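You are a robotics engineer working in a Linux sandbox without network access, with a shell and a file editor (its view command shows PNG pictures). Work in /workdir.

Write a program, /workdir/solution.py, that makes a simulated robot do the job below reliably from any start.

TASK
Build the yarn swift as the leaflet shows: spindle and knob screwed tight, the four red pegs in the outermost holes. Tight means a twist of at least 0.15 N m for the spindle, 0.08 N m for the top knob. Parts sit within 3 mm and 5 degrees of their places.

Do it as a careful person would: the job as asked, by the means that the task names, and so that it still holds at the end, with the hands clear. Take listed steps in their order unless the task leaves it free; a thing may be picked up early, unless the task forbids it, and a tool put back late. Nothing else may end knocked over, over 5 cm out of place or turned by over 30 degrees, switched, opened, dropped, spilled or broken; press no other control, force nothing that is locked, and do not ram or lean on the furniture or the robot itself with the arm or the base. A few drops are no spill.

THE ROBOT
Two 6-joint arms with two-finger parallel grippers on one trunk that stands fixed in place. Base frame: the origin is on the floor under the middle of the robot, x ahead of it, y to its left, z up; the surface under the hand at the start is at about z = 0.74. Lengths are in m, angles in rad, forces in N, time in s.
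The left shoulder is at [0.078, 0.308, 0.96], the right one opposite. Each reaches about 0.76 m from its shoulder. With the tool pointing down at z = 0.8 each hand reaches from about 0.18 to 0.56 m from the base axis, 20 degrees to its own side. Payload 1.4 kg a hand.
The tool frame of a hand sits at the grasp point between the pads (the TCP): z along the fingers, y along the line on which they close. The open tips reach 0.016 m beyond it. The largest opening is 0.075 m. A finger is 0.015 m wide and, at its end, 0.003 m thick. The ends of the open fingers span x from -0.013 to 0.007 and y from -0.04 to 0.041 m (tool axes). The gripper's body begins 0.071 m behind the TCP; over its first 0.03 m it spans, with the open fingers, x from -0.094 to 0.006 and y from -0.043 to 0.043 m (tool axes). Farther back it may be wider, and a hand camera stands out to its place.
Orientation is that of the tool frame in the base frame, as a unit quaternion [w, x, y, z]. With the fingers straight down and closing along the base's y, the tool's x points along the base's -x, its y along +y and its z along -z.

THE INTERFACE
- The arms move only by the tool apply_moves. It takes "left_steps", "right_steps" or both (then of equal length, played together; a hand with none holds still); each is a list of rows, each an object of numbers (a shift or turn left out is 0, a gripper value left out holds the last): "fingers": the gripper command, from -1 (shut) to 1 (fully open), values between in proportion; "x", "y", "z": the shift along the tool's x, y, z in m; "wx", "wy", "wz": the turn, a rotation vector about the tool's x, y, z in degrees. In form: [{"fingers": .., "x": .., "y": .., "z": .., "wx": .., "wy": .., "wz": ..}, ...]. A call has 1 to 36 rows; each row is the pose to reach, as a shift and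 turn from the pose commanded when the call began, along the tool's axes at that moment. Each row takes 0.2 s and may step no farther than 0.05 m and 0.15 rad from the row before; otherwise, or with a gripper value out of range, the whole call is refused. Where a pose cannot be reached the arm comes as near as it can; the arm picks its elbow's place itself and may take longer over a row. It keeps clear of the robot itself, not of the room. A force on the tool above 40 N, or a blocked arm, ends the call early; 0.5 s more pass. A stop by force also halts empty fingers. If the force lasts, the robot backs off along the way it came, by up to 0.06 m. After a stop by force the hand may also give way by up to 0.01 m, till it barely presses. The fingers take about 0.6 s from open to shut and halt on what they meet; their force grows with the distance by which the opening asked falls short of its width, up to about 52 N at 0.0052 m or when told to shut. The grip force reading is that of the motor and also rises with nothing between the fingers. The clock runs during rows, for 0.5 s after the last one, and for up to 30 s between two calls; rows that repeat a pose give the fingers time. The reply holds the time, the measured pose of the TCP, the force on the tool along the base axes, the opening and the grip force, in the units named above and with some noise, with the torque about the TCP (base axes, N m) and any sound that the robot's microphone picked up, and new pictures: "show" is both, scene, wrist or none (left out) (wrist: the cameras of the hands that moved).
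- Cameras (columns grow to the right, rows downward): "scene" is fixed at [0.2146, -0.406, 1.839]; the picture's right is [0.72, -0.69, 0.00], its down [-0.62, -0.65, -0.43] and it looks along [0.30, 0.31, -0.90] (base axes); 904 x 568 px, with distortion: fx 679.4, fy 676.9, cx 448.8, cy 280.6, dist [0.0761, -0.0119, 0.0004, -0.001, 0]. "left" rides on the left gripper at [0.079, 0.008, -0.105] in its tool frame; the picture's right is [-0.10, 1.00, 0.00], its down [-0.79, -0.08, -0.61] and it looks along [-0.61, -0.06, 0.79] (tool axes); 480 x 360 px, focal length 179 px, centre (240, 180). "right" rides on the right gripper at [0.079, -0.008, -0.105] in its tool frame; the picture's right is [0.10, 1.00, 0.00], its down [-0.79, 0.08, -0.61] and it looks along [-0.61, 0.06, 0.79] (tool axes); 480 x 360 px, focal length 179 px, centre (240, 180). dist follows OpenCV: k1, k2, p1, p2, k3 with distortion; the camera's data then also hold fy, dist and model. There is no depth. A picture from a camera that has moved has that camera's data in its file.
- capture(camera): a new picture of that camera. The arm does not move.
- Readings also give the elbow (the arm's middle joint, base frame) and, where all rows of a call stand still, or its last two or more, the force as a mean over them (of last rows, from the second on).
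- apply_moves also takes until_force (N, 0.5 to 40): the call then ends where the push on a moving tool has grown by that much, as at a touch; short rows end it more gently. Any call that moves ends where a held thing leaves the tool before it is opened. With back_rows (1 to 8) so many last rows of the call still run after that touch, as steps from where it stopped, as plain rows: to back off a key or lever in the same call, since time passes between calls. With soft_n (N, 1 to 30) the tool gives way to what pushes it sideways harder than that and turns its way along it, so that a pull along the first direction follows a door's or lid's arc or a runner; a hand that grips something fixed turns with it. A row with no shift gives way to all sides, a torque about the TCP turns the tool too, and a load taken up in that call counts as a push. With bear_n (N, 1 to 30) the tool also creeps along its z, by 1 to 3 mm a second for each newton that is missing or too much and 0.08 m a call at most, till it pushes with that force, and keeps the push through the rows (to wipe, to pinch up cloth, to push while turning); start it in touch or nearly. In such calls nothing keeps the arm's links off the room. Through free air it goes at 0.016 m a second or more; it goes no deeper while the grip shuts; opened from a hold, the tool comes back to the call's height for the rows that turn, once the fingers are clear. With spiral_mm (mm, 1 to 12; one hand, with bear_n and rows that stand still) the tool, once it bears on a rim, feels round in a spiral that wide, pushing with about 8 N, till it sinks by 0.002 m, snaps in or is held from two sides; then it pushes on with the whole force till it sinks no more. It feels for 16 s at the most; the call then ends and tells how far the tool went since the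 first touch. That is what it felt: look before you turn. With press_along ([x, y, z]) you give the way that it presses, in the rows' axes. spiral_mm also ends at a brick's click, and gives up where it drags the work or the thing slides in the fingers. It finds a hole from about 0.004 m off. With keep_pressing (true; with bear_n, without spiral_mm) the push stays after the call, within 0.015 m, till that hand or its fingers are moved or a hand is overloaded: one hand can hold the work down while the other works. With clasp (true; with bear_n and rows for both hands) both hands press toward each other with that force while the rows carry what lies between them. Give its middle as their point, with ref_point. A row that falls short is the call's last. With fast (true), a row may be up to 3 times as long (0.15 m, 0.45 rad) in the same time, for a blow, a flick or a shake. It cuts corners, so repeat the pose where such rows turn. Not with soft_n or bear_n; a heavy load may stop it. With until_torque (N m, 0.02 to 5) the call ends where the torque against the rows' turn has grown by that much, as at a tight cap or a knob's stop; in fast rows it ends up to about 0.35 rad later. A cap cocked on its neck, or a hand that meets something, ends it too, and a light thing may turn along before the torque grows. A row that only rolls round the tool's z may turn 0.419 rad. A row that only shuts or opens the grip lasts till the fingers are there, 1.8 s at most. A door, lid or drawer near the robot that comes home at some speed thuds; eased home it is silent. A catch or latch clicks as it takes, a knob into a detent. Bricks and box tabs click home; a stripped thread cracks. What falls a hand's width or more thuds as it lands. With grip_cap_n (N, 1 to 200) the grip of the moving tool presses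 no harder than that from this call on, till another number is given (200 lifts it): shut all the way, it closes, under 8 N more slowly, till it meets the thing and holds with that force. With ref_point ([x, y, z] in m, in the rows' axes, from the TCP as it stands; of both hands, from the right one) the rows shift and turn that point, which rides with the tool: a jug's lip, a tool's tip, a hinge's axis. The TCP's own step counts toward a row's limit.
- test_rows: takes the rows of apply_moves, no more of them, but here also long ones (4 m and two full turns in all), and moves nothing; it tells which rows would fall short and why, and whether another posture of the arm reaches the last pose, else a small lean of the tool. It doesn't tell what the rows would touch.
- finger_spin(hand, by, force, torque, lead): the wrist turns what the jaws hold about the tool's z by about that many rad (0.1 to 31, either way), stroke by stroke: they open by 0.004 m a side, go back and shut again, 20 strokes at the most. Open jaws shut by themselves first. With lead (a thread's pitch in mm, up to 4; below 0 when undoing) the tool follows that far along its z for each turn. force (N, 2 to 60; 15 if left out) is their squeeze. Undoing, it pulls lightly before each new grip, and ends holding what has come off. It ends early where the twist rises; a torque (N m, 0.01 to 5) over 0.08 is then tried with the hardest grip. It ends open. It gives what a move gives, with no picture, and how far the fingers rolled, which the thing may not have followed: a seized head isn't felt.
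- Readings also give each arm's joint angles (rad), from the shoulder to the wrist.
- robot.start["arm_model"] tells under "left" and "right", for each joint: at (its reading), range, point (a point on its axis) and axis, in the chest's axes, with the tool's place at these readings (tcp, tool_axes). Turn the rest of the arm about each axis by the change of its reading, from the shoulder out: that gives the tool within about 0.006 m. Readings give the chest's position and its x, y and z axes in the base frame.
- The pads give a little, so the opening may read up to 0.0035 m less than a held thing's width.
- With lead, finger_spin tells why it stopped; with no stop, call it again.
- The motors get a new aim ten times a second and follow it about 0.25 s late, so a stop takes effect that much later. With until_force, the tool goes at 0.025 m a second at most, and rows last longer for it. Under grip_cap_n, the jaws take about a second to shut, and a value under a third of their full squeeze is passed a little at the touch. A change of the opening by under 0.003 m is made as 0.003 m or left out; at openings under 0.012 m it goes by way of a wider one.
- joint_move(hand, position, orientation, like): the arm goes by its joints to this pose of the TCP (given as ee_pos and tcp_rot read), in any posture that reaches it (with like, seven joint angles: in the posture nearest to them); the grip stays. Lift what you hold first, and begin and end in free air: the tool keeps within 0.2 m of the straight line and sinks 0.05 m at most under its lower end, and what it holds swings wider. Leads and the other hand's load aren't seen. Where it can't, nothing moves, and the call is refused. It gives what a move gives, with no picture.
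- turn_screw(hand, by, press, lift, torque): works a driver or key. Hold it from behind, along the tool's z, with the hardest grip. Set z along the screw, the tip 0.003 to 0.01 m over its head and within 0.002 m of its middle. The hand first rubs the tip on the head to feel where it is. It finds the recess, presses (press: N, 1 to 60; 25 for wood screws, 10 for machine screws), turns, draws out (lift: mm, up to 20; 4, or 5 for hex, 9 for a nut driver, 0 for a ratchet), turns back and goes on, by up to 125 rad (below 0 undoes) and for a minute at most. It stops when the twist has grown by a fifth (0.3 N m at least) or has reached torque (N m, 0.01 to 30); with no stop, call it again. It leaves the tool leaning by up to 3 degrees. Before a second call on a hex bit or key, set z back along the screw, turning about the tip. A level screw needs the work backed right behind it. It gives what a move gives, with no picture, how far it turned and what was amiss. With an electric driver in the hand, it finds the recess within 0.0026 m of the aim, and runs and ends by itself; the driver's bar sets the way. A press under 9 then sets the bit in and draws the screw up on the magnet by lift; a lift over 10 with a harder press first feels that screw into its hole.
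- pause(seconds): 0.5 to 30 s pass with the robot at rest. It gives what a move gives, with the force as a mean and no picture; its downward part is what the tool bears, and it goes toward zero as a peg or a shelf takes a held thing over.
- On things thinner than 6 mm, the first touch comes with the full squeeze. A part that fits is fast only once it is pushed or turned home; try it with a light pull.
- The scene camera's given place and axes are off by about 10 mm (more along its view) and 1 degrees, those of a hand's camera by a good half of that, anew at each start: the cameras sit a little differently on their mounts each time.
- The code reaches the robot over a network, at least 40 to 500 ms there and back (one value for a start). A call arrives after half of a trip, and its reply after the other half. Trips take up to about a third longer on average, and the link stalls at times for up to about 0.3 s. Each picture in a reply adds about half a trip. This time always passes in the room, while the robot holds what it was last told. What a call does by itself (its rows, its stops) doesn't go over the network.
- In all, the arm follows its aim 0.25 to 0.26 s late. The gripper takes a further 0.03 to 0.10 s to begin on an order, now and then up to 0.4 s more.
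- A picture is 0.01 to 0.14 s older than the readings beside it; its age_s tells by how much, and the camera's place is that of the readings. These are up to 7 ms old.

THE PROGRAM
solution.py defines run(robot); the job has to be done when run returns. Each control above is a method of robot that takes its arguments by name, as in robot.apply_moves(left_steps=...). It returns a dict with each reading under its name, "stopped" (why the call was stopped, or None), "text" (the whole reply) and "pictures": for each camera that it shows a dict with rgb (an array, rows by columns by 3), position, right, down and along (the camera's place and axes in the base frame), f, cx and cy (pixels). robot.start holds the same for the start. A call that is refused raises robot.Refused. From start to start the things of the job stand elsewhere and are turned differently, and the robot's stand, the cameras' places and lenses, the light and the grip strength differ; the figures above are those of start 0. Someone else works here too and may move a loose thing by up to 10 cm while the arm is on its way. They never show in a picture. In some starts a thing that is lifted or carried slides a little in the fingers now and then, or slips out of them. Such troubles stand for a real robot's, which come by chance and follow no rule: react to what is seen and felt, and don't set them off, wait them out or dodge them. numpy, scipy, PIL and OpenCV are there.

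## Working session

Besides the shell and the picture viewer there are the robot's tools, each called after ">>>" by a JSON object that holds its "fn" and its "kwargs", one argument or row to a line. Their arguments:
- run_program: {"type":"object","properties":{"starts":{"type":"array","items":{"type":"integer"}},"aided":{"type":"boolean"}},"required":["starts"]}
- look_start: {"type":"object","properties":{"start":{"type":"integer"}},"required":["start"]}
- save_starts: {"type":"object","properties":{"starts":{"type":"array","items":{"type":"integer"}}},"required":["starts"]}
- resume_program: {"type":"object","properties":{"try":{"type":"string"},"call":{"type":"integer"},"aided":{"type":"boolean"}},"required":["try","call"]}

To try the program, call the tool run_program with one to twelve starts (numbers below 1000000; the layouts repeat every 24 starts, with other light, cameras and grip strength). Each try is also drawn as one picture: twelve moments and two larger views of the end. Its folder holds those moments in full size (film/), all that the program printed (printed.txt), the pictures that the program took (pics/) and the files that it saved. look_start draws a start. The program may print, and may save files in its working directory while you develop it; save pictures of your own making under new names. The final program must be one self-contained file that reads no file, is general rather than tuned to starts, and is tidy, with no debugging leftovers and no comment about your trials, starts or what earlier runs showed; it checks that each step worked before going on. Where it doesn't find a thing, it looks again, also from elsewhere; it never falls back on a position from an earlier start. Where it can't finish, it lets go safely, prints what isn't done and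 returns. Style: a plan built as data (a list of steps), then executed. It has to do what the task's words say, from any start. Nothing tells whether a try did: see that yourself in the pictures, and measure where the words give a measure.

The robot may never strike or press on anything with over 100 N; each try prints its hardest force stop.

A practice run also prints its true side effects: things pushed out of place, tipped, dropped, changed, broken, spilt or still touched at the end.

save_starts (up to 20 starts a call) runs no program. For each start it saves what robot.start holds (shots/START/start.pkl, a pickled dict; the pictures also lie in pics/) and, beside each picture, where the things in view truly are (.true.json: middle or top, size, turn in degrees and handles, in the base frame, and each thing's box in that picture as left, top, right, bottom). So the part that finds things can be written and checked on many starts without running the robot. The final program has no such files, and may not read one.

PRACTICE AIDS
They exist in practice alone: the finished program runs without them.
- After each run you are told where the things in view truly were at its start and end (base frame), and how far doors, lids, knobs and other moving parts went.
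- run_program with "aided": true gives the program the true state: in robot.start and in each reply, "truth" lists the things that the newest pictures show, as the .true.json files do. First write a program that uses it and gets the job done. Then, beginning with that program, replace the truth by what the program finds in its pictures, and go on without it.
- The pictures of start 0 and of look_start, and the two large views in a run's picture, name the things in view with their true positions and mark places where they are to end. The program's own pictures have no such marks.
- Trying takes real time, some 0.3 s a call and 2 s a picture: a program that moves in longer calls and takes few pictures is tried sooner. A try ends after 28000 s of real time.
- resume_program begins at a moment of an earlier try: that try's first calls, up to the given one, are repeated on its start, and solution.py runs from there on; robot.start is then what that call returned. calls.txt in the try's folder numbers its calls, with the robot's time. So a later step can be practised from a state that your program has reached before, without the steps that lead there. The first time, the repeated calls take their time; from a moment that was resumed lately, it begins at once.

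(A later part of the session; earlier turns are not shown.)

```bash
cd /workdir; cat runs/004_start0/printed.txt | cut -c1-220 | head -75; ls runs/004_start0 runs/004_start0/pics | head -70; head -5 runs/004_start0/calls.txt | cut -c1-300
```

```text
/workdir/runs/004_start0 ['Refused', 'start']
{'studded foot': array([ 0.495, -0.001,  0.763]), 'cross foot': array([ 0.493, -0.336,  0.758]), 'wooden collar': array([ 0.575, -0.199,  0.768]), 'bearing ring': array([ 0.549, -0.259,  0.752]), 'lower arm': array([ 0.2
0 right 1.2 cmd [ 0.3425 -0.1945  0.9691] err mm [ 0.1 -0.2  0. ] deg [ 0.3438  0.1146 -0.1146] [-0.2, -0.3, 0.4] None 0.4s
time: 1.2
left_ee_pos: [0.2874, 0.4238, 0.9658]
left_tcp_rot: [-0.002, 0.0, 1.0, 0.004]
left_force: [-0.7, 0.0, 0.3]
left_mean force: [-0.05, 0.09, -0.03]
left_wrist_torque: [-0.02, 0.03, 0.01]
left_gripper_width: 0.075
left_gripper_force: 0.1
left_joint angles: [-0.422, 0.101, 0.0, 1.777, 1.264, 1.581, -0.422]
left_elbow: [0.1021, 0.3191, 1.2229]
right_ee_pos: [0.3426, -0.1947, 0.9691]
right_tcp_rot: [-0.001, 0.001, 1.0, 0.003]
right_force: [-0.2, -0.3, 0.4]
right_mean force: [0.02, -0.17, 0.03]
right_wrist_torque: [0.0, 0.02, 0.02]
right_gripper_width: 0.075
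right_gripper_force: 0.0
right_joint angles: [0.309, 0.272, 0.0, 1.559, 1.311, 1.566, 0.311]
right_elbow: [0.147, -0.2717, 1.2141]
right joints allow a turn about the tool's z of: [1.745, -2.443]
chest position: [0.0, -0.0001, 0.9601]
chest axes: [[1.0, 0.0, 0.0], [0.0, 1.0, 0.0], [0.0, 0.0, 1.0]]
1 right 2.9 cmd [ 0.322 -0.276  0.86 ] err mm [3.4 0.8 2.5] deg [ 0.2292 -0.573  -0.1146] [0.6, 0.4, 1.7] None 0.6s
2 right 4.2 cmd [ 0.332 -0.276  0.808] err mm [3.4 1.3 3.3] deg [ 0.3438 -0.4584 -0.1146] [-0.9, 1.5, 0.9] None 0.8s
3 right 5.3 cmd [ 0.322 -0.276  0.86 ] err mm [-1.6  0.8 -5.2] deg [0.2292 0.9167 0.    ] [-0.1, 0.1, -2.7] None 0.4s
4 right 7.0 cmd [ 0.466 -0.257  0.86 ] err mm [-0.2 -2.   2.1] deg [ 0.3438 -0.2292  0.    ] [-6.7, -1.8, -0.3] None 0.8s
5 right 8.2 cmd [ 0.476 -0.257  0.807] err mm [ 3.8 -1.3  4. ] deg [ 0.3438 -0.573  -0.1146] [-4.8, -0.2, 1.4] None 0.7s
6 right 9.4 cmd [ 0.466 -0.257  0.86 ] err mm [ -2.8  -2.  -11. ] deg [0.1146 1.1459 0.    ] [0.1, -0.3, -2.5] None 0.4s
7 right 10.7 cmd [ 0.493 -0.336  0.86 ] err mm [-1.2  1.8 -0.2] deg [ 0.2292 -0.1146 -0.2292] [-6.8, 1.8, -0.9] None 0.5s
8 right 12.0 cmd [ 0.503 -0.336  0.808] err mm [ 1.7 -0.1  5. ] deg [ 0.1146 -0.573  -0.2292] [-5.6, 0.3, 1.8] None 0.9s
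9 right 13.2 cmd [ 0.493 -0.336  0.86 ] err mm [-3.   1.2 -8.3] deg [ 0.2292  1.1459 -0.2292] [0.4, 0.7, -1.9] None 0.4s
10 right 14.6 cmd [ 0.575 -0.199  0.86 ] err mm [-48.2 -69.4  -7.9] deg [0.1146 1.7187 0.1146] [4.8, -0.7, 0.3] None 0.5s
11 right 16.0 cmd [ 0.585 -0.199  0.818] err mm [-43.2 -69.7  -0.2] deg [ 0.2292 -0.573   0.    ] [1.6, 0.2, -1.9] None 0.7s
12 right 17.2 cmd [ 0.575 -0.199  0.86 ] err mm [-45.3 -70.6  -6.9] deg [0.2292 0.573  0.    ] [-1.8, -0.6, -1.3] None 0.7s
13 right 19.5 cmd [ 0.495 -0.001  0.86 ] err mm [-46.4 -68.8  -1.4] deg [0.2292 0.3438 0.2292] [-6.2, -3.1, -0.8] None 0.8s
14 right 20.8 cmd [ 0.505 -0.001  0.813] err mm [-44.  -65.6   6.9] deg [ 0.8021 -0.8021  0.1146] [0.3, 0.7, 1.4] None 0.7s
15 right 21.9 cmd [ 0.495 -0.001  0.86 ] err mm [-46.8 -70.   -8.5] deg [-0.1146  0.9167  0.2292] [-0.4, -0.1, -1.7] None 0.4s
16 right 24.0 cmd [ 0.288 -0.006  0.86 ] err mm [-43.7 -66.7  -1.9] deg [0.3438 0.3438 0.2292] [3.5, 1.8, 0.1] None 1.0s
17 right 25.2 cmd [ 0.298 -0.006  0.807] err mm [-45.3 -62.3   2.8] deg [ 0.9167 -0.3438  0.    ] [-1.8, -0.6, 2.5] None 0.8s
18 right 26.4 cmd [ 0.288 -0.006  0.86 ] err mm [-45.2 -68.5  -3.1] deg [0.2292 0.4584 0.1146] [0.3, -0.3, -2.2] None 0.4s
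19 right 27.6 cmd [ 0.348 -0.005  0.86 ] err mm [-46.  -68.3   0.5] deg [ 0.6875 -0.3438  0.    ] [-4.4, -3.0, -0.3] None 0.5s
20 right 28.9 cmd [ 0.358 -0.005  0.807] err mm [-43.5 -65.6   6.2] deg [ 0.9167 -0.4584  0.    ] [-0.1, 0.3, 1.6] None 0.9s
21 right 30.1 cmd [ 0.348 -0.005  0.86 ] err mm [-46.5 -71.3  -3. ] deg [0.1146 0.4584 0.    ] [3.8, 1.9, -2.7] None 0.4s
22 right 32.1 cmd [ 0.4 -0.2  0.9] err mm [-43.6 -66.9  -1.8] deg [ 0.2292 -0.1146 -0.1146] [-2.6, 0.6, -2.2] None 0.7s
23 right 34.4 cmd [ 0.53 -0.33  0.93] err mm [-43.9 -68.4   3.1] deg [ 0.1936 -0.5395 -0.1679] [-0.9, 0.0, 0.4] None 1.5s
24 right 36.6 cmd [ 0.4 -0.2  0.9] err mm [-46.8 -70.   -0.6] deg [ 0.4584 -0.2292  0.2292] [-4.5, -0.8, -0.6] None 0.8s
25 right 37.5 cmd [ 0.401 -0.2    0.9  ] err mm [-47.  -69.6  -1.1] deg [ 0.4584 -0.2292  0.1146] [-3.7, -0.5, -1.0] None 0.3s
26 right 38.4 cmd [ 0.402 -0.2    0.9  ] err mm [-47.  -69.6  -0.5] deg [ 0.4584 -0.3438  0.1146] [-3.8, -0.5, -0.3] None 0.3s
27 right 39.2 cmd [ 0.403 -0.2    0.9  ] err mm [-46.9 -70.1  -0.4] deg [ 0.4584 -0.2292  0.    ] [-4.4, -0.6, -1.2] None 0.3s
28 right 40.1 cmd [ 0.404 -0.2    0.9  ] err mm [-45.9 -69.5   0.4] deg [ 0.4584 -0.3438  0.1146] [-3.3, -0.4, -0.6] None 0.3s
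29 right 40.9 cmd [ 0.405 -0.2    0.9  ] err mm [-45.8 -69.2   0.2] deg [ 0.4584 -0.3438  0.1146] [-3.3, -0.6, -0.9] None 0.7s
30 right 41.8 cmd [ 0.406 -0.2    0.9  ] err mm [-45.6 -68.7  -0.2] deg [ 0.4584 -0.3438  0.1146] [-3.1, -0.6, -0.6] None 0.3s
31 right 42.7 cmd [ 0.405 -0.2    0.9  ] err mm [-44.6 -68.7  -0.2] deg [ 0.4584 -0.4584  0.1146] [-0.4, -0.3, 0.2] None 0.3s
32 right 43.5 cmd [ 0.404 -0.2    0.9  ] err mm [-43.6 -68.6  -0.2] deg [ 0.4584 -0.4584  0.1146] [1.6, -0.3, 0.1] None 0.3s
33 right 44.4 cmd [ 0.403 -0.2    0.9  ] err mm [-42.7 -68.6  -0.3] deg [ 0.4584 -0.3438  0.1146] [1.6, 0.2, -0.2] None 0.3s
34 right 45.3 cmd [ 0.402 -0.2    0.9  ] err mm [-43.2 -68.8  -1. ] deg [ 0.4584 -0.1146  0.1146] [3.4, -0.9, 0.6] None 0.3s
35 right 46.1 cmd [ 0.401 -0.2    0.9  ] err mm [-42.2 -68.7  -1. ] deg [ 0.4584 -0.1146  0.1146] [2.9, -0.2, -0.1] None 0.7s
36 right 47.0 cmd [ 0.4 -0.2  0.9] err mm [-43.4 -68.6  -2.3] deg [0.4584 0.3438 0.1146] [3.1, 0.6, 0.2] None 0.3s
37 right 47.8 cmd [ 0.399 -0.2    0.9  ] err mm [-43.8 -68.6  -2.4] deg [0.3438 0.3438 0.1146] [2.4, -0.9, 0.3] None 0.3s
38 right 48.7 cmd [ 0.398 -0.2    0.9  ] err mm [-44.1 -68.8  -2.5] deg [0.3438 0.4584 0.1146] [6.0, -0.4, 0.4] None 0.3s
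39 right 49.6 cmd [ 0.4 -0.2  0.9] err mm [-46.1 -68.8  -2.6] deg [0.3438 0.4584 0.1146] [2.1, -0.8, 0.0] None 0.4s
40 right 50.4 cmd [ 0.4   -0.199  0.9  ] err mm [-46.1 -69.3  -2.5] deg [0.3438 0.4584 0.1146] [0.0, -0.4, -0.9] None 0.5s
41 right 51.3 cmd [ 0.4   -0.198  0.9  ] err mm [-46.2 -69.1  -2.4] deg [0.3438 0.4584 0.1146] [-1.4, -0.6, -0.6] None 0.9s
42 right 52.1 cmd [ 0.4   -0.197  0.9  ] err mm [-46.1 -70.2  -2.4] deg [0.3438 0.4584 0.1146] [0.0, -0.4, -0.1] None 0.3s
43 right 53.0 cmd [ 0.4   -0.196  0.9  ] err mm [-46.1 -69.9  -2.2] deg [0.3438 0.4584 0.1146] [-1.3, -0.6, -0.8] None 0.3s
44 right 53.9 cmd [ 0.4   -0.195  0.9  ] err mm [-46.1 -69.9  -2.2] deg [0.3438 0.4584 0.1146] [-0.3, -1.2, -0.7] None 0.3s
45 right 54.8 cmd [ 0.4   -0.194  0.9  ] err mm [-46.3 -70.2  -2.2] deg [0.3438 0.4584 0.1146] [-0.7, -0.9, 0.1] None 0.3s
46 right 55.6 cmd [ 0.4   -0.195  0.9  ] err mm [-46.2 -69.2  -2.2] deg [0.3438 0.4584 0.1146] [0.9, 0.0, -0.8] None 0.3s
47 right 56.5 cmd [ 0.4   -0.196  0.9  ] err mm [-46.  -68.6  -2.2] deg [0.3438 0.3438 0.1146] [0.3, -1.0, 0.0] None 0.6s
48 right 57.4 cmd [ 0.4   -0.197  0.9  ] err mm [-46.2 -68.1  -2.1] deg [0.3438 0.3438 0.    ] [0.6, 0.0, -0.1] None 0.3s
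49 right 58.2 cmd [ 0.4   -0.198  0.9  ] err mm [-45.8 -67.8  -2.3] deg [0.3438 0.3438 0.    ] [1.1, 0.5, 0.0] None 0.3s
50 right 59.1 cmd [ 0.4   -0.199  0.9  ] err mm [-45.7 -67.2  -2.3] deg [0.3438 0.3438 0.    ] [-0.3, 1.9, -0.5] None 0.3s
runs/004_start0:
calls.txt
film
film.png
log.pkl
pics
printed.txt
solution.py

runs/004_start0/pics:
000_left.json
000_left.png
000_right.json
000_right.png
000_scene.json
000_scene.png
003_right.json
003_right.png
007_right.json
007_right.png
011_right.json
011_right.png
014_right.json
014_right.png
018_right.json
018_right.png
022_right.json
022_right.png
026_right.json
026_right.png
029_right.json
029_right.png
029_scene.json
029_scene.png
085_left.json
085_left.png
085_scene.json
085_scene.png
086_left.json
086_left.png
087_left.json
087_left.png
088_left.json
088_left.png
090_left.json
090_left.png
091_left.json
091_left.png
092_left.json
092_left.png
094_left.json
094_left.png
1 1.2 s apply_moves
2 2.9 s apply_moves
3 4.2 s apply_moves
4 5.3 s apply_moves
5 7.0 s apply_moves
```

```bash
cd /workdir; python3 -c "
import pickle
L=pickle.load(open('runs/004_start0/log.pkl','rb'))
print(L[10]['text']); print(L[2]['truth'][:3]); print(L[73]['text'][-400:])
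import cv2,numpy as np
ims=[cv2.resize(cv2.imread(f'runs/004_start0/pics/{n}.png'),None,fx=1.33,fy=1.33,interpolation=cv2.INTER_CUBIC) for n in ['003_right','007_right','011_right','014_right','018_right','022_right','085_left','086_left','029_right']]
cv2.imwrite('tmp/w.png',np.vstack([np.hstack(ims[i*3:i*3+3]) for i in range(3)]))
"; sed -n 76,100p runs/004_start0/printed.txt | cut -c1-200
```

```text
time: 14.6
left_ee_pos: [0.2874, 0.4239, 0.9658]
left_tcp_rot: [-0.002, 0.0, 1.0, 0.004]
left_force: [1.1, -0.7, 0.7]
left_wrist_torque: [0.01, -0.01, 0.01]
left_gripper_width: 0.075
left_gripper_force: 0.0
left_joint angles: [-0.422, 0.101, 0.0, 1.777, 1.264, 1.581, -0.422]
left_elbow: [0.1021, 0.3191, 1.2229]
right_ee_pos: [0.5268, -0.2684, 0.8521]
right_tcp_rot: [-0.015, -0.001, 1.0, 0.001]
right_force: [4.8, -0.7, 0.3]
right_wrist_torque: [-0.02, 0.04, 0.01]
right_gripper_width: 0.075
right_gripper_force: 0.0
right_joint angles: [0.061, 1.272, 0.0, 0.326, 1.573, 1.567, 0.058]
right_elbow: [0.332, -0.283, 1.038]
right hand out of reach, approached as far as the arm can: row 4 (row 4: joint 4 at its end (1 is at the shoulder); short by 0.029 m and 0.0 rad)
right joints allow a turn about the tool's z of: [1.92, -2.094]
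chest position: [0.0, -0.0001, 0.9601]
chest axes: [[1.0, 0.0, 0.0], [0.0, 1.0, 0.0], [0.0, 0.0, 1.0]]
[{'name': 'studded foot', 'centre': [0.495, -0.001, 0.763], 'size': [0.24, 0.04, 0.031], 'yaw': -89.0, 'tilt': 0, 'foot_top_z': [0.748, 0.779]}, {'name': 'cross foot', 'centre': [0.493, -0.336, 0.758], 'size': [0.24, 0.04, 0.02], 'yaw': 1.0, 'tilt': 0, 'foot_top_z': [0.748, 0.768]}, {'name': 'wooden collar', 'centre': [0.575, -0.199, 0.768], 'size': [0.044, 0.044, 0.04], 'yaw': -89.0, 'tilt': 0, 'foot_top_z': [0.748, 0.788]}]
t_force: [0.4, 0.4, -0.4]
right_wrist_torque: [0.04, -0.04, -0.01]
right_gripper_width: 0.075
right_gripper_force: 0.1
right_joint angles: [0.089, 0.307, 0.0, 1.796, 1.038, 1.562, 0.087]
right_elbow: [0.1592, -0.2912, 1.2121]
left joints allow a turn about the tool's z of: [0.0, -1.745]
chest position: [0.0001, -0.0001, 0.9601]
chest axes: [[1.0, 0.0, -0.0001], [0.0, 1.0, 0.0], [0.0001, 0.0, 1.0]]
51 right 59.9 cmd [ 0.4 -0.2  0.9] err mm [-45.7 -67.1  -2.2] deg [0.3438 0.3438 0.    ] [1.1, 0.9, -0.4] None 0.3s
52 right 60.8 cmd [ 0.4   -0.201  0.9  ] err mm [-45.7 -66.9  -2.3] deg [0.3438 0.3438 0.    ] [0.1, 0.3, 0.8] None 0.3s
53 right 61.7 cmd [ 0.4   -0.202  0.9  ] err mm [-45.6 -66.9  -2.1] deg [0.3438 0.3438 0.    ] [0.8, 1.2, -0.2] None 0.6s
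54 right 62.5 cmd [ 0.4 -0.2  0.9] err mm [-45.8 -68.1  -2.2] deg [0.3438 0.3438 0.1146] [0.8, 0.8, 1.0] None 0.3s
55 right 63.4 cmd [ 0.4   -0.2    0.901] err mm [-45.8 -68.3  -3.2] deg [0.3438 0.3438 0.1146] [1.2, -0.2, -0.1] None 0.3s
56 right 64.2 cmd [ 0.4   -0.2    0.902] err mm [-46.  -68.4  -4.1] deg [0.3438 0.4584 0.1146] [0.9, 0.7, -0.9] None 0.3s
57 right 65.2 cmd [ 0.4   -0.2    0.903] err mm [-46.5 -68.6  -4.8] deg [0.4584 0.5729 0.    ] [-3.5, -0.1, -1.5] None 0.3s
58 right 66.0 cmd [ 0.4   -0.2    0.904] err mm [-45.7 -68.3  -4.2] deg [0.4584 0.5729 0.1146] [-0.4, -0.6, -0.7] None 0.3s
59 right 67.0 cmd [ 0.4   -0.2    0.905] err mm [-45.8 -68.3  -5.1] deg [0.4584 0.5729 0.1146] [0.4, -0.6, -2.0] None 0.7s
60 right 67.9 cmd [ 0.4   -0.2    0.906] err mm [-46.1 -68.8  -5.1] deg [0.4584 0.6875 0.    ] [0.2, 0.1, -1.5] None 0.3s
61 right 68.7 cmd [ 0.4   -0.2    0.905] err mm [-45.1 -67.8  -3.8] deg [0.4584 0.4584 0.1146] [-2.8, 0.4, -1.7] None 0.3s
62 right 69.6 cmd [ 0.4   -0.2    0.904] err mm [-44.8 -68.3  -2.9] deg [0.3438 0.3438 0.    ] [-0.2, 0.3, -0.5] None 0.4s
63 right 70.5 cmd [ 0.4   -0.2    0.903] err mm [-44.6 -68.9  -1.8] deg [0.3438 0.3438 0.    ] [5.0, 0.7, -0.3] None 0.3s
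64 right 71.3 cmd [ 0.4   -0.2    0.902] err mm [-44.5 -68.   -1.7] deg [0.3438 0.2292 0.1146] [4.8, 0.2, 1.6] None 0.3s
65 right 72.2 cmd [ 0.4   -0.2    0.901] err mm [-44.4 -68.4  -1. ] deg [0.3438 0.2292 0.    ] [1.5, 0.4, -0.3] None 0.6s
66 right 73.0 cmd [ 0.4 -0.2  0.9] err mm [-43.8 -68.5  -0.2] deg [0.4584 0.     0.    ] [2.9, 0.4, 0.9] None 0.3s
67 right 73.9 cmd [ 0.4   -0.2    0.899] err mm [-44.2 -68.1  -0.5] deg [0.4584 0.1146 0.1146] [1.1, 0.5, 1.5] None 0.3s
68 right 74.8 cmd [ 0.4   -0.2    0.898] err mm [-44.2 -68.5   0.4] deg [0.4584 0.1146 0.    ] [2.3, 0.0, 0.1] None 0.3s
69 right 75.6 cmd [ 0.4 -0.2  0.9] err mm [-44.3 -68.2  -1.5] deg [0.4584 0.1146 0.1146] [-0.1, 0.5, -1.0] None 0.3s
70 left 77.9 cmd [0.35 0.2  0.95] err mm [ 0.2 -0.7 -2.4] deg [-0.1146  0.      0.    ] [-6.6, 2.1, -2.3] None 0.8s
71 left 80.2 cmd [0.505 0.191 0.85 ] err mm [-3.4 -1.2 -1.4] deg [-0.1128  0.5481 -0.0199] [-4.3, 1.2, 1.1] None 2.0s
72 left 81.6 cmd [0.485 0.191 0.8  ] err mm [-1.5  2.3 -8.1] deg [0.4725 1.0379 0.0079] [3.0, -0.6, 1.0] None 0.7s
73 left 83.5 cmd [0.505 0.191 0.9  ] err mm [12.9 -2.3 -4.6] deg [-0.2293 -3.7839  0.    ] [-12.3, 2.2, -3.8] None 1.0s
74 left 85.3 cmd [0.505 0.291 0.9  ] err mm [-1.4  2.7 -8.5] deg [0.9167 1.2604 0.2292] [6.7, 0.0, -0.3] None 1.0s
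75 left 87.0 cmd [0.505 0.291 0.9  ] err mm [-1.6  2.5 -8.4] deg [0.9167 1.375  0.2292] [3.3, 0.1, -1.0] None 1.1s
```

View /workdir/tmp/w.png

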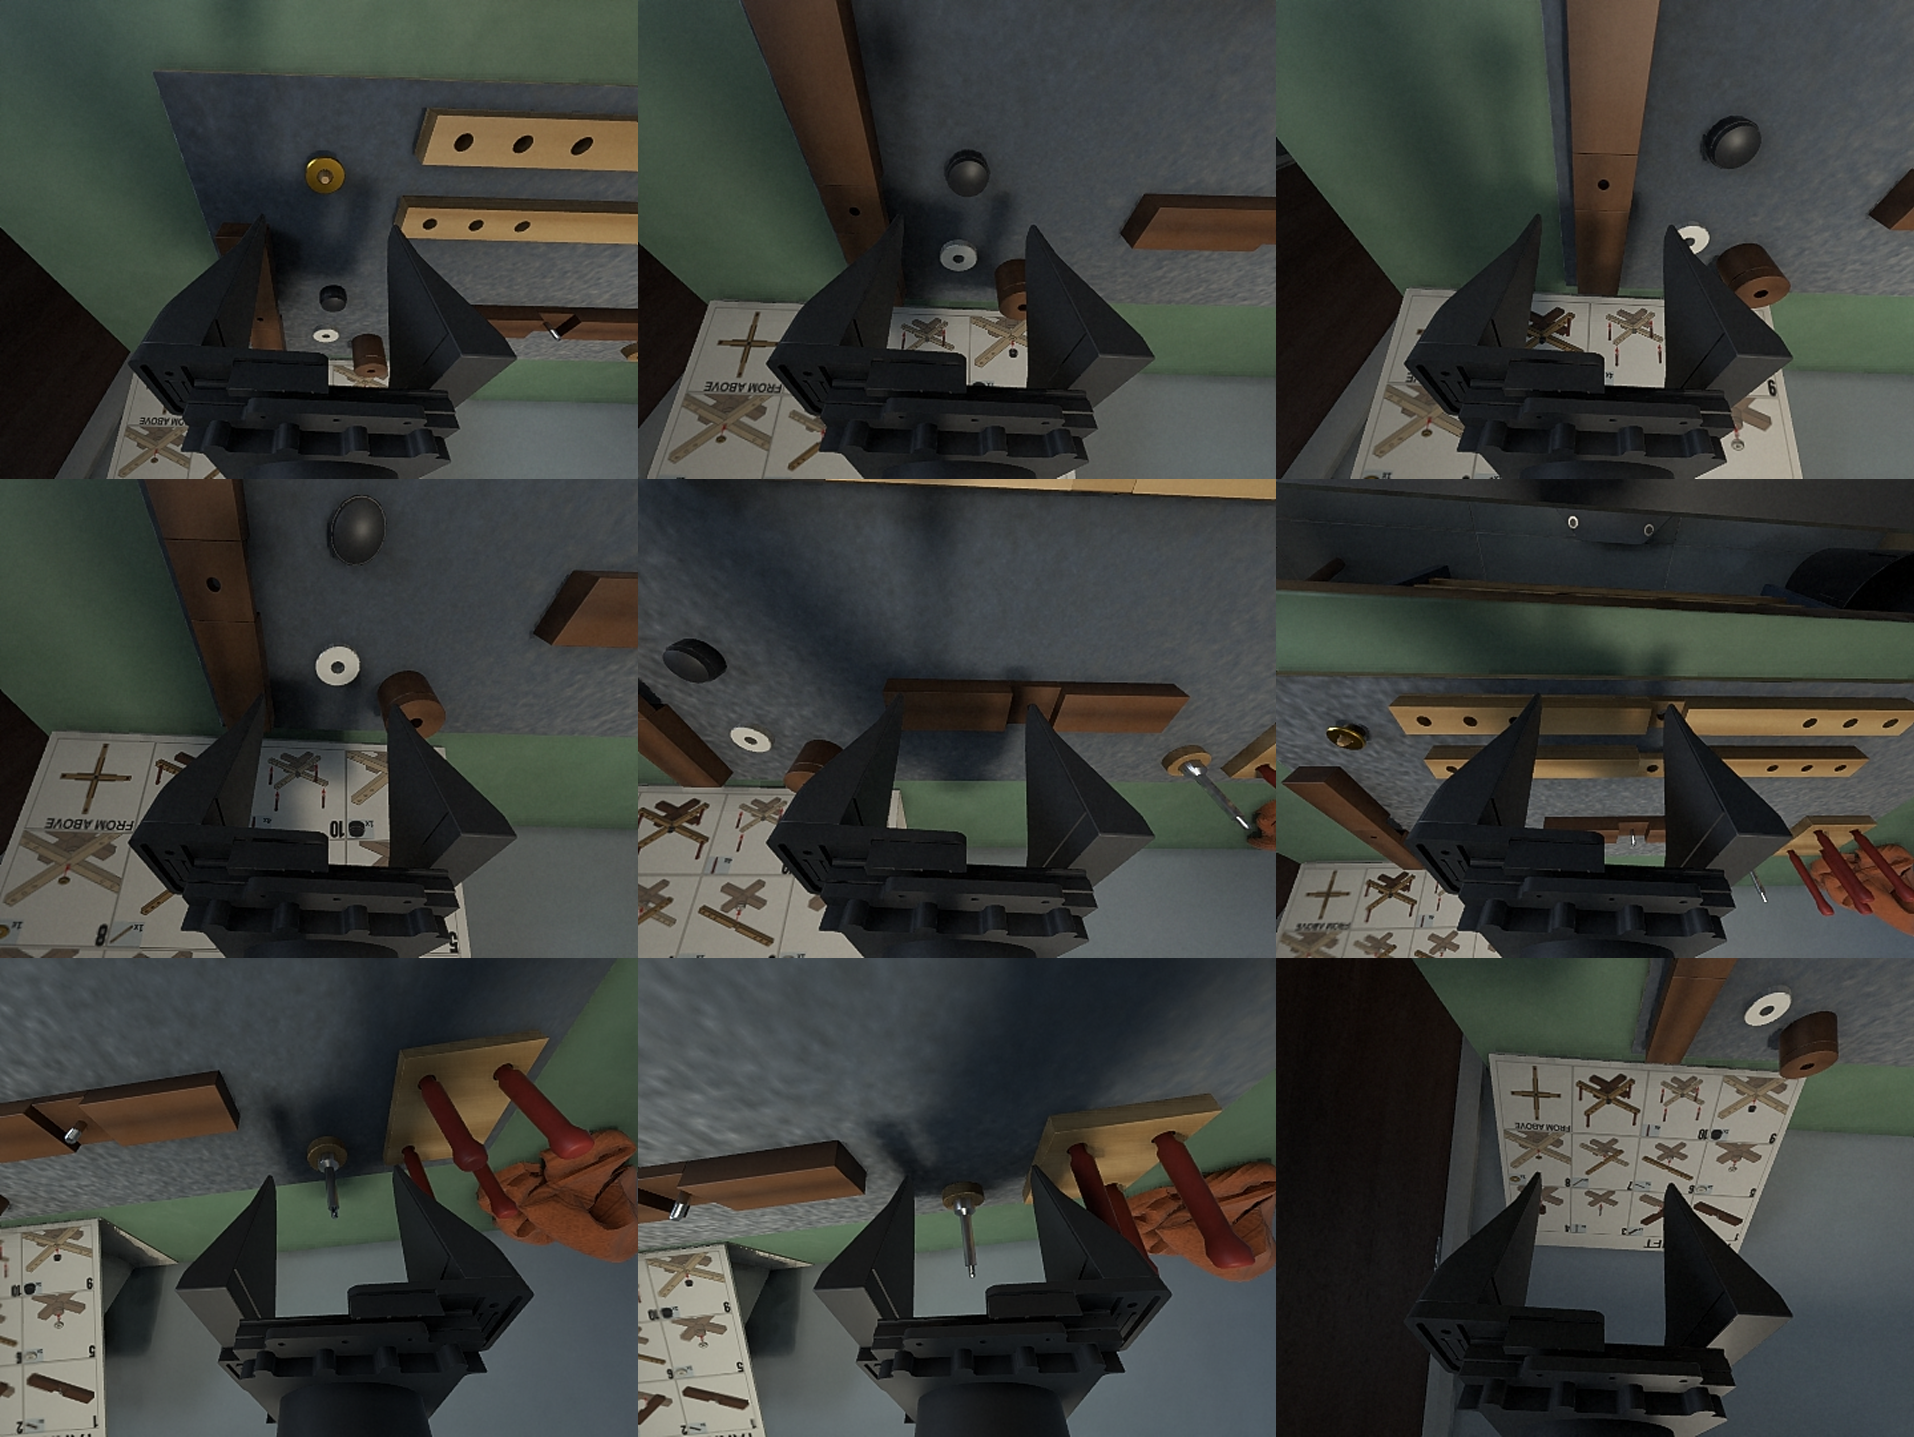

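```bash
cd /workdir; cat > tmp/kin.py <<'E'
import numpy as np, pickle
from scipy.spatial.transform import Rotation as Rot
np.set_printoptions(precision=5,suppress=True,linewidth=200)
def zero(m):
    P=np.array(m['point']);A=np.array(m['axis']);q=np.array(m['at']);t=np.array(m['tcp']);T=np.array(m['tool_axes']).T
    ref=np.array([0,0,0,np.pi/2,np.pi/2,np.pi/2,0])
    for j in range(6,-1,-1):
        if j==2: continue
        a=A[j]/np.linalg.norm(A[j]);R=Rot.from_rotvec(a*(ref[j]-q[j])).as_matrix()
        for k in range(j+1,7):
            P[k]=R@(P[k]-P[j])+P[j];A[k]=R@A[k]
        t=R@(t-P[j])+P[j];T=R@T
    return P,A,t,T
if __name__=='__main__':
  for h in ['left','right']:
    Z=[zero(pickle.load(open(f'shots/{i}/start.pkl','rb'))['arm_model'][h]) for i in range(24)]
    for k in range(4):
        print(np.mean([z[k] for z in Z],0),'sd',np.std([z[k] for z in Z],0).max())
E
python3 tmp/kin.py
```

```text
[[ 0.06     0.3     -0.0409 ]
 [ 0.08     0.29997 -0.     ]
 [ 0.08     0.29997 -0.     ]
 [ 0.08     0.29999  0.26401]
 [ 0.325    0.29998  0.32401]
 [ 0.36451  0.29999  0.25   ]
 [ 0.32499  0.3      0.21471]] sd 4.2461407414613485e-05
[[ 0.       0.      -1.     ]
 [ 0.00002  0.99999  0.     ]
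 [ 0.       0.       0.     ]
 [ 0.00002  0.99999  0.     ]
 [ 0.00002  0.99999  0.     ]
 [ 1.      -0.00002 -0.00001]
 [-0.00001  0.00001  0.99999]] sd 0.00011601006487369653
[0.281  0.3    0.0837] sd 3.5951024371876955e-05
[[-1.00001  0.00005  0.00001]
 [ 0.00003  1.      -0.00001]
 [ 0.00001 -0.00001 -0.99999]] sd 0.00011601006487369783
[[ 0.06    -0.3     -0.0409 ]
 [ 0.08    -0.29998 -0.     ]
 [ 0.08    -0.29998 -0.     ]
 [ 0.07999 -0.29997  0.26401]
 [ 0.32499 -0.29998  0.324  ]
 [ 0.3645  -0.29999  0.25001]
 [ 0.325   -0.3      0.2147 ]] sd 3.656747902750276e-05
[[ 0.       0.       1.     ]
 [-0.       1.       0.     ]
 [ 0.       0.       0.     ]
 [-0.       1.      -0.     ]
 [-0.       1.      -0.     ]
 [-1.      -0.      -0.00002]
 [ 0.00001  0.00001 -1.00002]] sd 0.00010660298863695443
[ 0.281   -0.30001  0.08371] sd 3.5557670011736154e-05
[[-1.00001 -0.00003  0.00001]
 [-0.00003  1.00002  0.00001]
 [-0.00001  0.      -1.00002]] sd 9.202614354492981e-05
```

```bash
cd /workdir
cat > tmp/crop.py <<'E'
import cv2,sys,numpy as np
def crop(f,x0,y0,w,h,s,g=1.6):
    im=cv2.imread(f); return cv2.convertScaleAbs(cv2.resize(im[y0:y0+h,x0:x0+w],None,fx=s,fy=s,interpolation=cv2.INTER_CUBIC),alpha=g)
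if __name__=='__main__':
    d='runs/004_start0/pics/'
    a=[crop(d+'086_left.png',200,150,100,100,5),crop(d+'086_left.png',0,130,100,100,5),crop(d+'086_left.png',360,110,120,120,500/120),
    crop(d+'003_right.png',215,100,60,60,500/60),crop(d+'007_right.png',210,100,100,100,5,2.5),crop(d+'003_right.png',300,70,120,120,500/120,1.2)]
    cv2.imwrite('tmp/w.png',np.vstack([np.hstack(a[:3]),np.hstack(a[3:])]))
E
python3 tmp/crop.py
```

```text
(no output)
```

View /workdir/tmp/w.png

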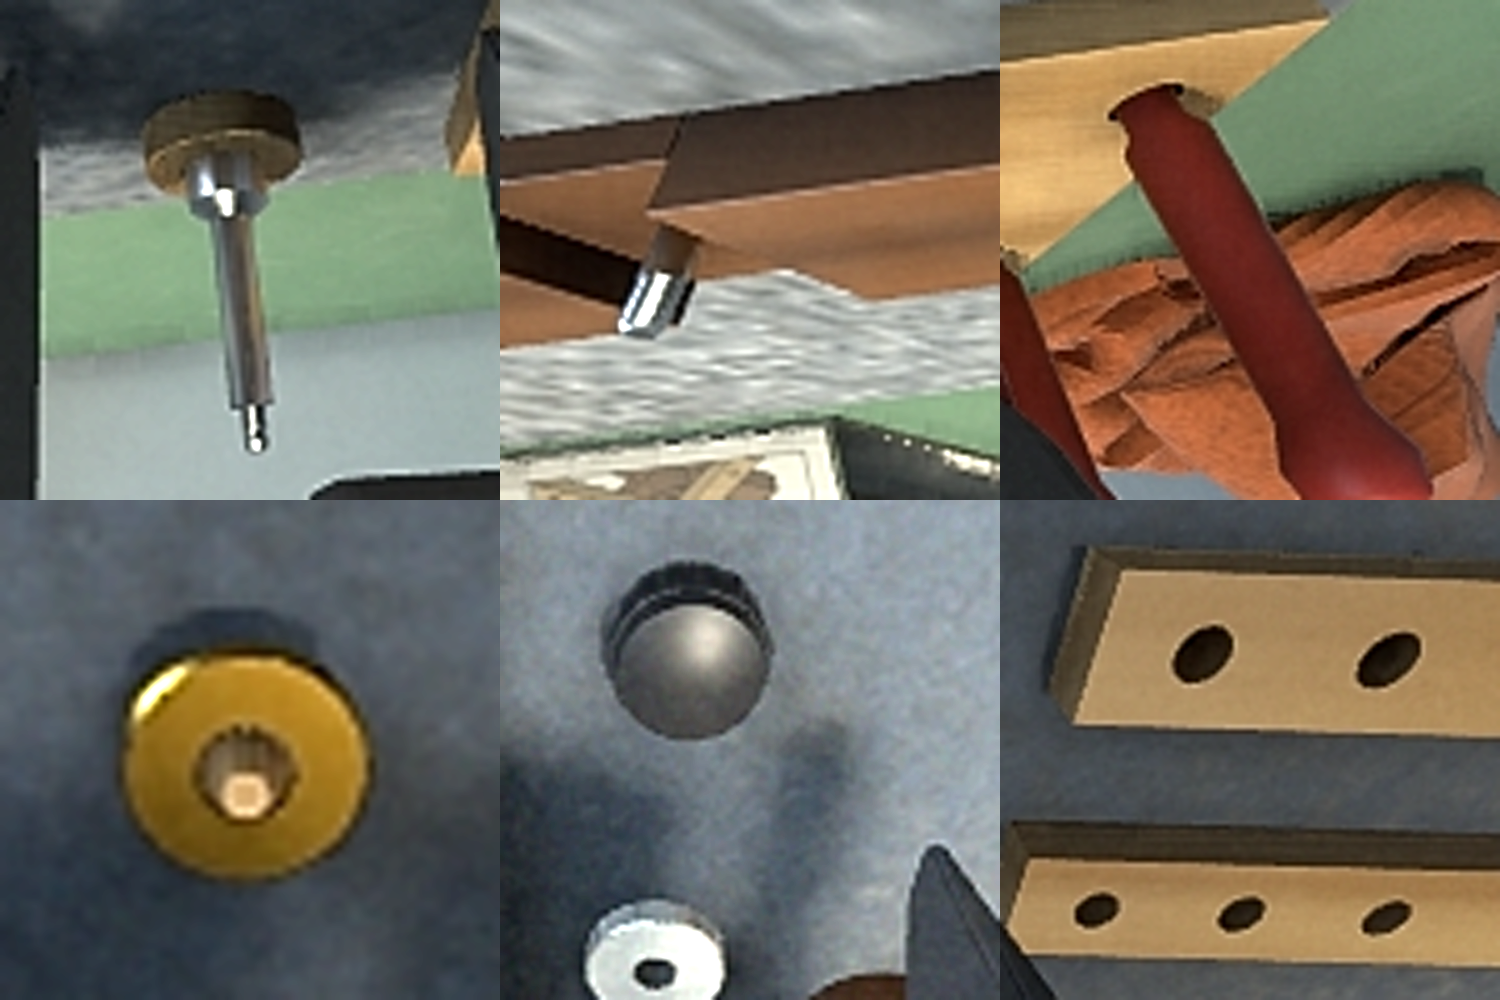

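```bash
cd /workdir; mkdir -p dev; cat > dev/base.py <<'E'
import numpy as np, pickle, time
from scipy.spatial.transform import Rotation as Rot
np.set_printoptions(precision=4,suppress=True,linewidth=200)
SIDE={'left':1,'right':-1}
def rot(v): return Rot.from_rotvec(v).as_matrix()
def rx(a): c,s=np.cos(a),np.sin(a); return np.array([[1,0,0],[0,c,-s],[0,s,c]])
def ry(a): c,s=np.cos(a),np.sin(a); return np.array([[c,0,s],[0,1,0],[-s,0,c]])
def rz(a): c,s=np.cos(a),np.sin(a); return np.array([[c,-s,0],[s,c,0],[0,0,1]])
DOWN=np.diag([-1.,1,-1])
def ori(yaw=0,lean=0,roll=0): return rz(np.radians(yaw))@ry(-np.radians(lean))@rx(np.radians(roll))@DOWN
def fk(h,q,full=False):
    o=np.array([0.06,0.3*SIDE[h],0.96]); R=rz(q[0]); P=[o];A=[R[:,2]]
    p=o+R@[0.02,0,0];P.append(p);A.append(R[:,1]);R=R@ry(q[1])
    p=p+R@[0,0,0.264];P.append(p);A.append(R[:,1]);R=R@ry(q[2]-np.pi/2)
    p=p+R@[0.245,0,0.06];P.append(p);A.append(R[:,1]);R=R@ry(q[3]-np.pi/2)
    p=p+R@[0,0,-0.074];P.append(p);A.append(R[:,0]);R=R@rx(q[4])
    P.append(p);A.append(R[:,2]);R=R@rz(q[5])
    p=p+R@[-0.044,0,-0.1663]
    return (p,R@DOWN,np.array(P),np.array(A)) if full else (p,R@DOWN)
def ik(h,p,R):
    w=p-0.044*R[:,0]-0.1663*R[:,2]-[0.06,0.3*SIDE[h],0.96]
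    q0=np.arctan2(w[1],w[0]); M=rz(-q0)@R@DOWN
    pitch=np.arctan2(M[0,2],M[2,2]); q4=-np.arcsin(M[1,2]); q5=np.arctan2(M[1,0],M[1,1])
    r=np.hypot(w[0],w[1])-0.02+0.074*np.sin(pitch); z=w[2]+0.074*np.cos(pitch)
    a,b=0.264,np.hypot(0.245,0.06); d=np.hypot(r,z); c=(d*d-a*a-b*b)/(2*a*b)
    if abs(c)>1: return None
    e=np.arccos(c); q1=np.arctan2(r,z)-np.arctan2(b*np.sin(e),a+b*c); q2=e+np.arctan2(0.06,0.245)
    return np.array([q0,q1,q2,pitch+np.pi-q1-q2,q4,q5])
LO=np.array([-2.5,-1.53,0.30,-1.53,-1.5,-2.05]);HI=np.array([2.5,2.05,3.05,1.535,1.5,2.05])
def margin(h,p,R):
    q=ik(h,p,R)
    return -1 if q is None else min((q-LO).min(),(HI-q).min())
def qread(r,h):
    q=np.array(r[h+'_joint angles'])[[0,1,3,4,5,6]]
    q[4]-=np.pi/2
    return q*([-1,1,1,1,1,1] if h=='left' else [1,1,1,1,-1,-1])
def pose(r,h):
    q=r[h+'_tcp_rot']; return np.array(r[h+'_ee_pos']),Rot.from_quat(list(q[1:])+[q[0]]).as_matrix()
class Arm:
    def __init__(s,robot,h,log):
        s.robot=robot;s.h=h;s.p,s.R=pose(robot.start,h);s.log=log
    def sync(s,p,R):
        q=Rot.from_matrix(R).as_quat()
        r=s.robot.joint_move(hand=s.h,position=[float(x) for x in p],orientation=[float(x) for x in (q[3],*q[:3])])
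        s.p,s.R=np.array(p),R; s.log.append(dict(r,cmd=(s.h,s.p,R))); return r
    def path(s,poses,fingers=None,show='none',**kw):
        rows=[]
        for p,R in poses:
            a=s.R.T@(p-s.p); b=np.degrees(Rot.from_matrix(s.R.T@R).as_rotvec())
            row={k:float(v) for k,v in zip(['x','y','z','wx','wy','wz'],[*a,*b])}
            if fingers is not None: row['fingers']=fingers
            rows.append(row)
        r=s.robot.apply_moves(**{s.h+'_steps':rows},show=show,**kw)
        s.p,s.R=poses[-1]
        s.log.append(dict(r,cmd=(s.h,s.p,s.R)))
        ex=[l for l in r['text'].split('\n') if not (':' in l and l.split(':')[0] in r)]
        if ex or r['stopped']: print(len(s.log),r['stopped'],ex)
        return r
    def go(s,p,R=None,step=0.03,hold=0,**kw):
        R=s.R if R is None else R
        p=np.array(p,float); w=Rot.from_matrix(s.R.T@R).as_rotvec()
        n=max(1,int(np.ceil(max(np.linalg.norm(p-s.p)/step,np.linalg.norm(w)/0.13))))
        return s.path([(s.p+(p-s.p)*i/n,s.R@rot(w*i/n)) for i in list(range(1,n+1))+[n]*hold],**kw)
E
cat > tmp/a.py <<'E'
import sys; sys.path.insert(0,'dev')
from base import *
L=pickle.load(open('runs/004_start0/log.pkl','rb'))
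for r in L[::8]:
    for h in SIDE:
        q=qread(r,h); p,R=pose(r,h); pf,Rf=fk(h,q)
        print(h,(pf-p)*1e3,np.degrees(Rot.from_matrix(Rf@R.T).as_rotvec()),ik(h,p,R)-q)
for z in [0.76,0.80,0.85,0.9]:
  for lean in [0,10,15,20,30,45]:
    print(z,lean,[round(max([r for r in np.arange(0.3,0.8,0.002) if margin('right',np.array([0.06+r,-0.3,z]),ori(yaw,lean))>0.03],default=0),3) for yaw in [0,30,60,90,110]])
E
python3 tmp/a.py
```

```text
left [-0.0604 -0.1167 -0.1321] [ 0.0654  0.0316 -0.0001] [ 0.001   0.0003 -0.001   0.0006 -0.0013 -0.001 ]
right [-0.071  -0.1386 -0.075 ] [-0.0892 -0.0084  0.    ] [-0.0004  0.0001 -0.0004 -0.      0.0015  0.0004]
left [-0.0604 -0.1167 -0.1321] [ 0.0654  0.0316 -0.0001] [ 0.001   0.0003 -0.001   0.0006 -0.0013 -0.001 ]
right [-0.0041  0.1441  0.0245] [0.0617 0.0087 0.0587] [-0.     -0.0002  0.0004 -0.0005 -0.0011 -0.001 ]
left [-0.0604 -0.1167 -0.1321] [ 0.0654  0.0316 -0.0001] [ 0.001   0.0003 -0.001   0.0006 -0.0013 -0.001 ]
right [ 0.2042  0.2071 -0.084 ] [-0.0427 -0.0944 -0.0573] [-0.0008 -0.0004  0.0005  0.0006  0.0017  0.0018]
left [-0.0604 -0.1167 -0.1321] [ 0.0654  0.0316 -0.0001] [ 0.001   0.0003 -0.001   0.0006 -0.0013 -0.001 ]
right [-0.2399  0.3423  0.1788] [0.0659 0.0094 0.0013] [-0.0005  0.0009 -0.0005 -0.0005 -0.0012  0.0005]
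left [-0.0604 -0.1167 -0.1321] [ 0.0654  0.0316 -0.0001] [ 0.001   0.0003 -0.001   0.0006 -0.0013 -0.001 ]
right [0.2361 0.0834 0.0993] [ 0.0815  0.0688 -0.0548] [ 0.0007 -0.0018  0.0025 -0.0019 -0.0015  0.0003]
left [-0.0604 -0.1167 -0.1321] [ 0.0654  0.0316 -0.0001] [ 0.001   0.0003 -0.001   0.0006 -0.0013 -0.001 ]
right [ 0.5642 -0.0284  0.1964] [ 0.1252 -0.0474 -0.1168] [ 0.0015 -0.0008  0.0021 -0.0002 -0.0021  0.0005]
left [-0.0604 -0.1167 -0.1321] [ 0.0654  0.0316 -0.0001] [ 0.001   0.0003 -0.001   0.0006 -0.0013 -0.001 ]
right [ 0.3655 -0.1836 -0.2004] [ 0.1219  0.0709 -0.0018] [ 0.0017 -0.0024  0.0022 -0.0008 -0.0022 -0.0017]
left [-0.0604 -0.1167 -0.1321] [ 0.0654  0.0316 -0.0001] [ 0.001   0.0003 -0.001   0.0006 -0.0013 -0.001 ]
right [ 0.1097 -0.0481  0.4383] [ 0.126  -0.0482 -0.0023] [ 0.0012  0.001   0.0006 -0.0006 -0.0021 -0.0012]
left [-0.1604 -0.1167 -0.1321] [ 0.0654  0.0316 -0.0001] [ 0.0008  0.0007 -0.0014  0.0007 -0.0013 -0.0008]
right [-0.0187  0.3591  0.321 ] [ 0.1406  0.0107 -0.0011] [ 0.0001  0.0003  0.0009 -0.0011 -0.0025 -0.0001]
left [ 0.2018 -0.0431  0.2684] [-0.0188 -0.0544 -0.0155] [-0.0001  0.0006  0.      0.0005  0.0002  0.0003]
right [0.3021 0.0208 0.1509] [ 0.0468 -0.1041 -0.0003] [ 0.0003  0.0008 -0.0001  0.0012 -0.0007 -0.0003]
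0.76 0 [np.float64(0.49), np.float64(0.494), np.float64(0.51), np.float64(0.532), np.float64(0.546)]
0.76 10 [np.float64(0.532), np.float64(0.532), np.float64(0.532), np.float64(0.532), np.float64(0.534)]
0.76 15 [np.float64(0.552), np.float64(0.55), np.float64(0.542), np.float64(0.532), np.float64(0.526)]
0.76 20 [np.float64(0.574), np.float64(0.568), np.float64(0.554), np.float64(0.532), np.float64(0.518)]
0.76 30 [np.float64(0.616), np.float64(0.604), np.float64(0.572), np.float64(0.528), 0]
0.76 45 [np.float64(0.674), np.float64(0.656), np.float64(0.598), np.float64(0.514), 0]
0.8 0 [np.float64(0.484), np.float64(0.49), np.float64(0.506), np.float64(0.526), np.float64(0.542)]
0.8 10 [np.float64(0.526), np.float64(0.526), np.float64(0.528), np.float64(0.528), np.float64(0.528)]
0.8 15 [np.float64(0.548), np.float64(0.546), np.float64(0.538), np.float64(0.528), np.float64(0.52)]
0.8 20 [np.float64(0.57), np.float64(0.564), np.float64(0.548), np.float64(0.526), np.float64(0.508)]
0.8 30 [np.float64(0.612), np.float64(0.6), np.float64(0.568), np.float64(0.522), 0]
0.8 45 [np.float64(0.672), np.float64(0.654), np.float64(0.596), np.float64(0.508), 0]
0.85 0 [np.float64(0.472), np.float64(0.478), np.float64(0.494), np.float64(0.514), np.float64(0.53)]
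0.85 10 [np.float64(0.516), np.float64(0.516), np.float64(0.516), np.float64(0.516), np.float64(0.512)]
0.85 15 [np.float64(0.536), np.float64(0.534), np.float64(0.526), np.float64(0.514), np.float64(0.502)]
0.85 20 [np.float64(0.558), np.float64(0.554), np.float64(0.538), np.float64(0.514), np.float64(0.488)]
0.85 30 [np.float64(0.602), np.float64(0.59), np.float64(0.558), np.float64(0.508), 0]
0.85 45 [np.float64(0.666), np.float64(0.646), np.float64(0.588), np.float64(0.49), 0]
0.9 0 [np.float64(0.45), np.float64(0.454), np.float64(0.47), np.float64(0.492), np.float64(0.506)]
0.9 10 [np.float64(0.5), np.float64(0.5), np.float64(0.498), np.float64(0.49), np.float64(0.484)]
0.9 15 [np.float64(0.52), np.float64(0.518), np.float64(0.51), np.float64(0.49), np.float64(0.47)]
0.9 20 [np.float64(0.542), np.float64(0.538), np.float64(0.52), np.float64(0.488), np.float64(0.454)]
0.9 30 [np.float64(0.588), np.float64(0.576), np.float64(0.542), np.float64(0.48), 0]
0.9 45 [np.float64(0.654), np.float64(0.634), np.float64(0.574), np.float64(0.456), 0]
```

```bash
cd /workdir; cat > solution.py <<'E'
import sys; sys.path.insert(0,'/workdir/dev')
from base import *
def run(robot):
    LOG=[dict(robot.start)]
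    A={h:Arm(robot,h,LOG) for h in SIDE}
    rng=np.random.default_rng(int(robot.start['left_ee_pos'][1]*1e4))
    park={h:(np.array([0.25,0.5*SIDE[h],0.98]),ori(45*SIDE[h],10)) for h in SIDE}
    for h in SIDE: A[h].sync(*park[h])
    for h in SIDE:
        a=A[h];n=0
        while n<36:
            p=np.array([rng.uniform(0.28,0.52),SIDE[h]*rng.uniform(-0.08,0.3),rng.uniform(0.82,0.96)])
            if p[1]>0.08: p[2]=max(p[2],0.89)
            az=np.degrees(np.arctan2(p[1]-0.3*SIDE[h],p[0]-0.06))
            R=ori(az+rng.uniform(-95,95),rng.uniform(-25,30),rng.uniform(-10,10))
            if margin(h,p,R)<0.08: continue
            q0,q1=ik(h,a.p,a.R),ik(h,p,R)
            k=int(max(np.abs(q1-q0).sum()/0.14,np.linalg.norm(p-a.p)/0.025))+1
            if k>34: continue
            path=[fk(h,q0+(q1-q0)*min(i/k,1)) for i in range(1,k+2)]
            if any(x[0][2]<(0.885 if x[0][1]>0.08 else 0.815) for x in path): continue
            a.path(path,show='wrist',fingers=float(rng.choice([1,1,0,-0.5])));n+=1
        a.go([0.35,0.2*SIDE[h],0.95],ori(0,10))
        if h=='right':
            p=np.array([0.46,-0.08,0.88]);R=ori(25,15);a.go(p,R);q=ik(h,p,R)
            for j in range(6):
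                for d in [0.01,0.02,0.03,0.04,0.03,0.02,0.01,0,-0.01,-0.02,-0.03,-0.04,-0.03,-0.02,-0.01,0]:
                    e=np.zeros(6);e[j]=d
                    a.path([fk(h,q+e)])
        a.sync(*park[h])
    pickle.dump(LOG,open('log.pkl','wb'))
E
```

```text
(no output)
```

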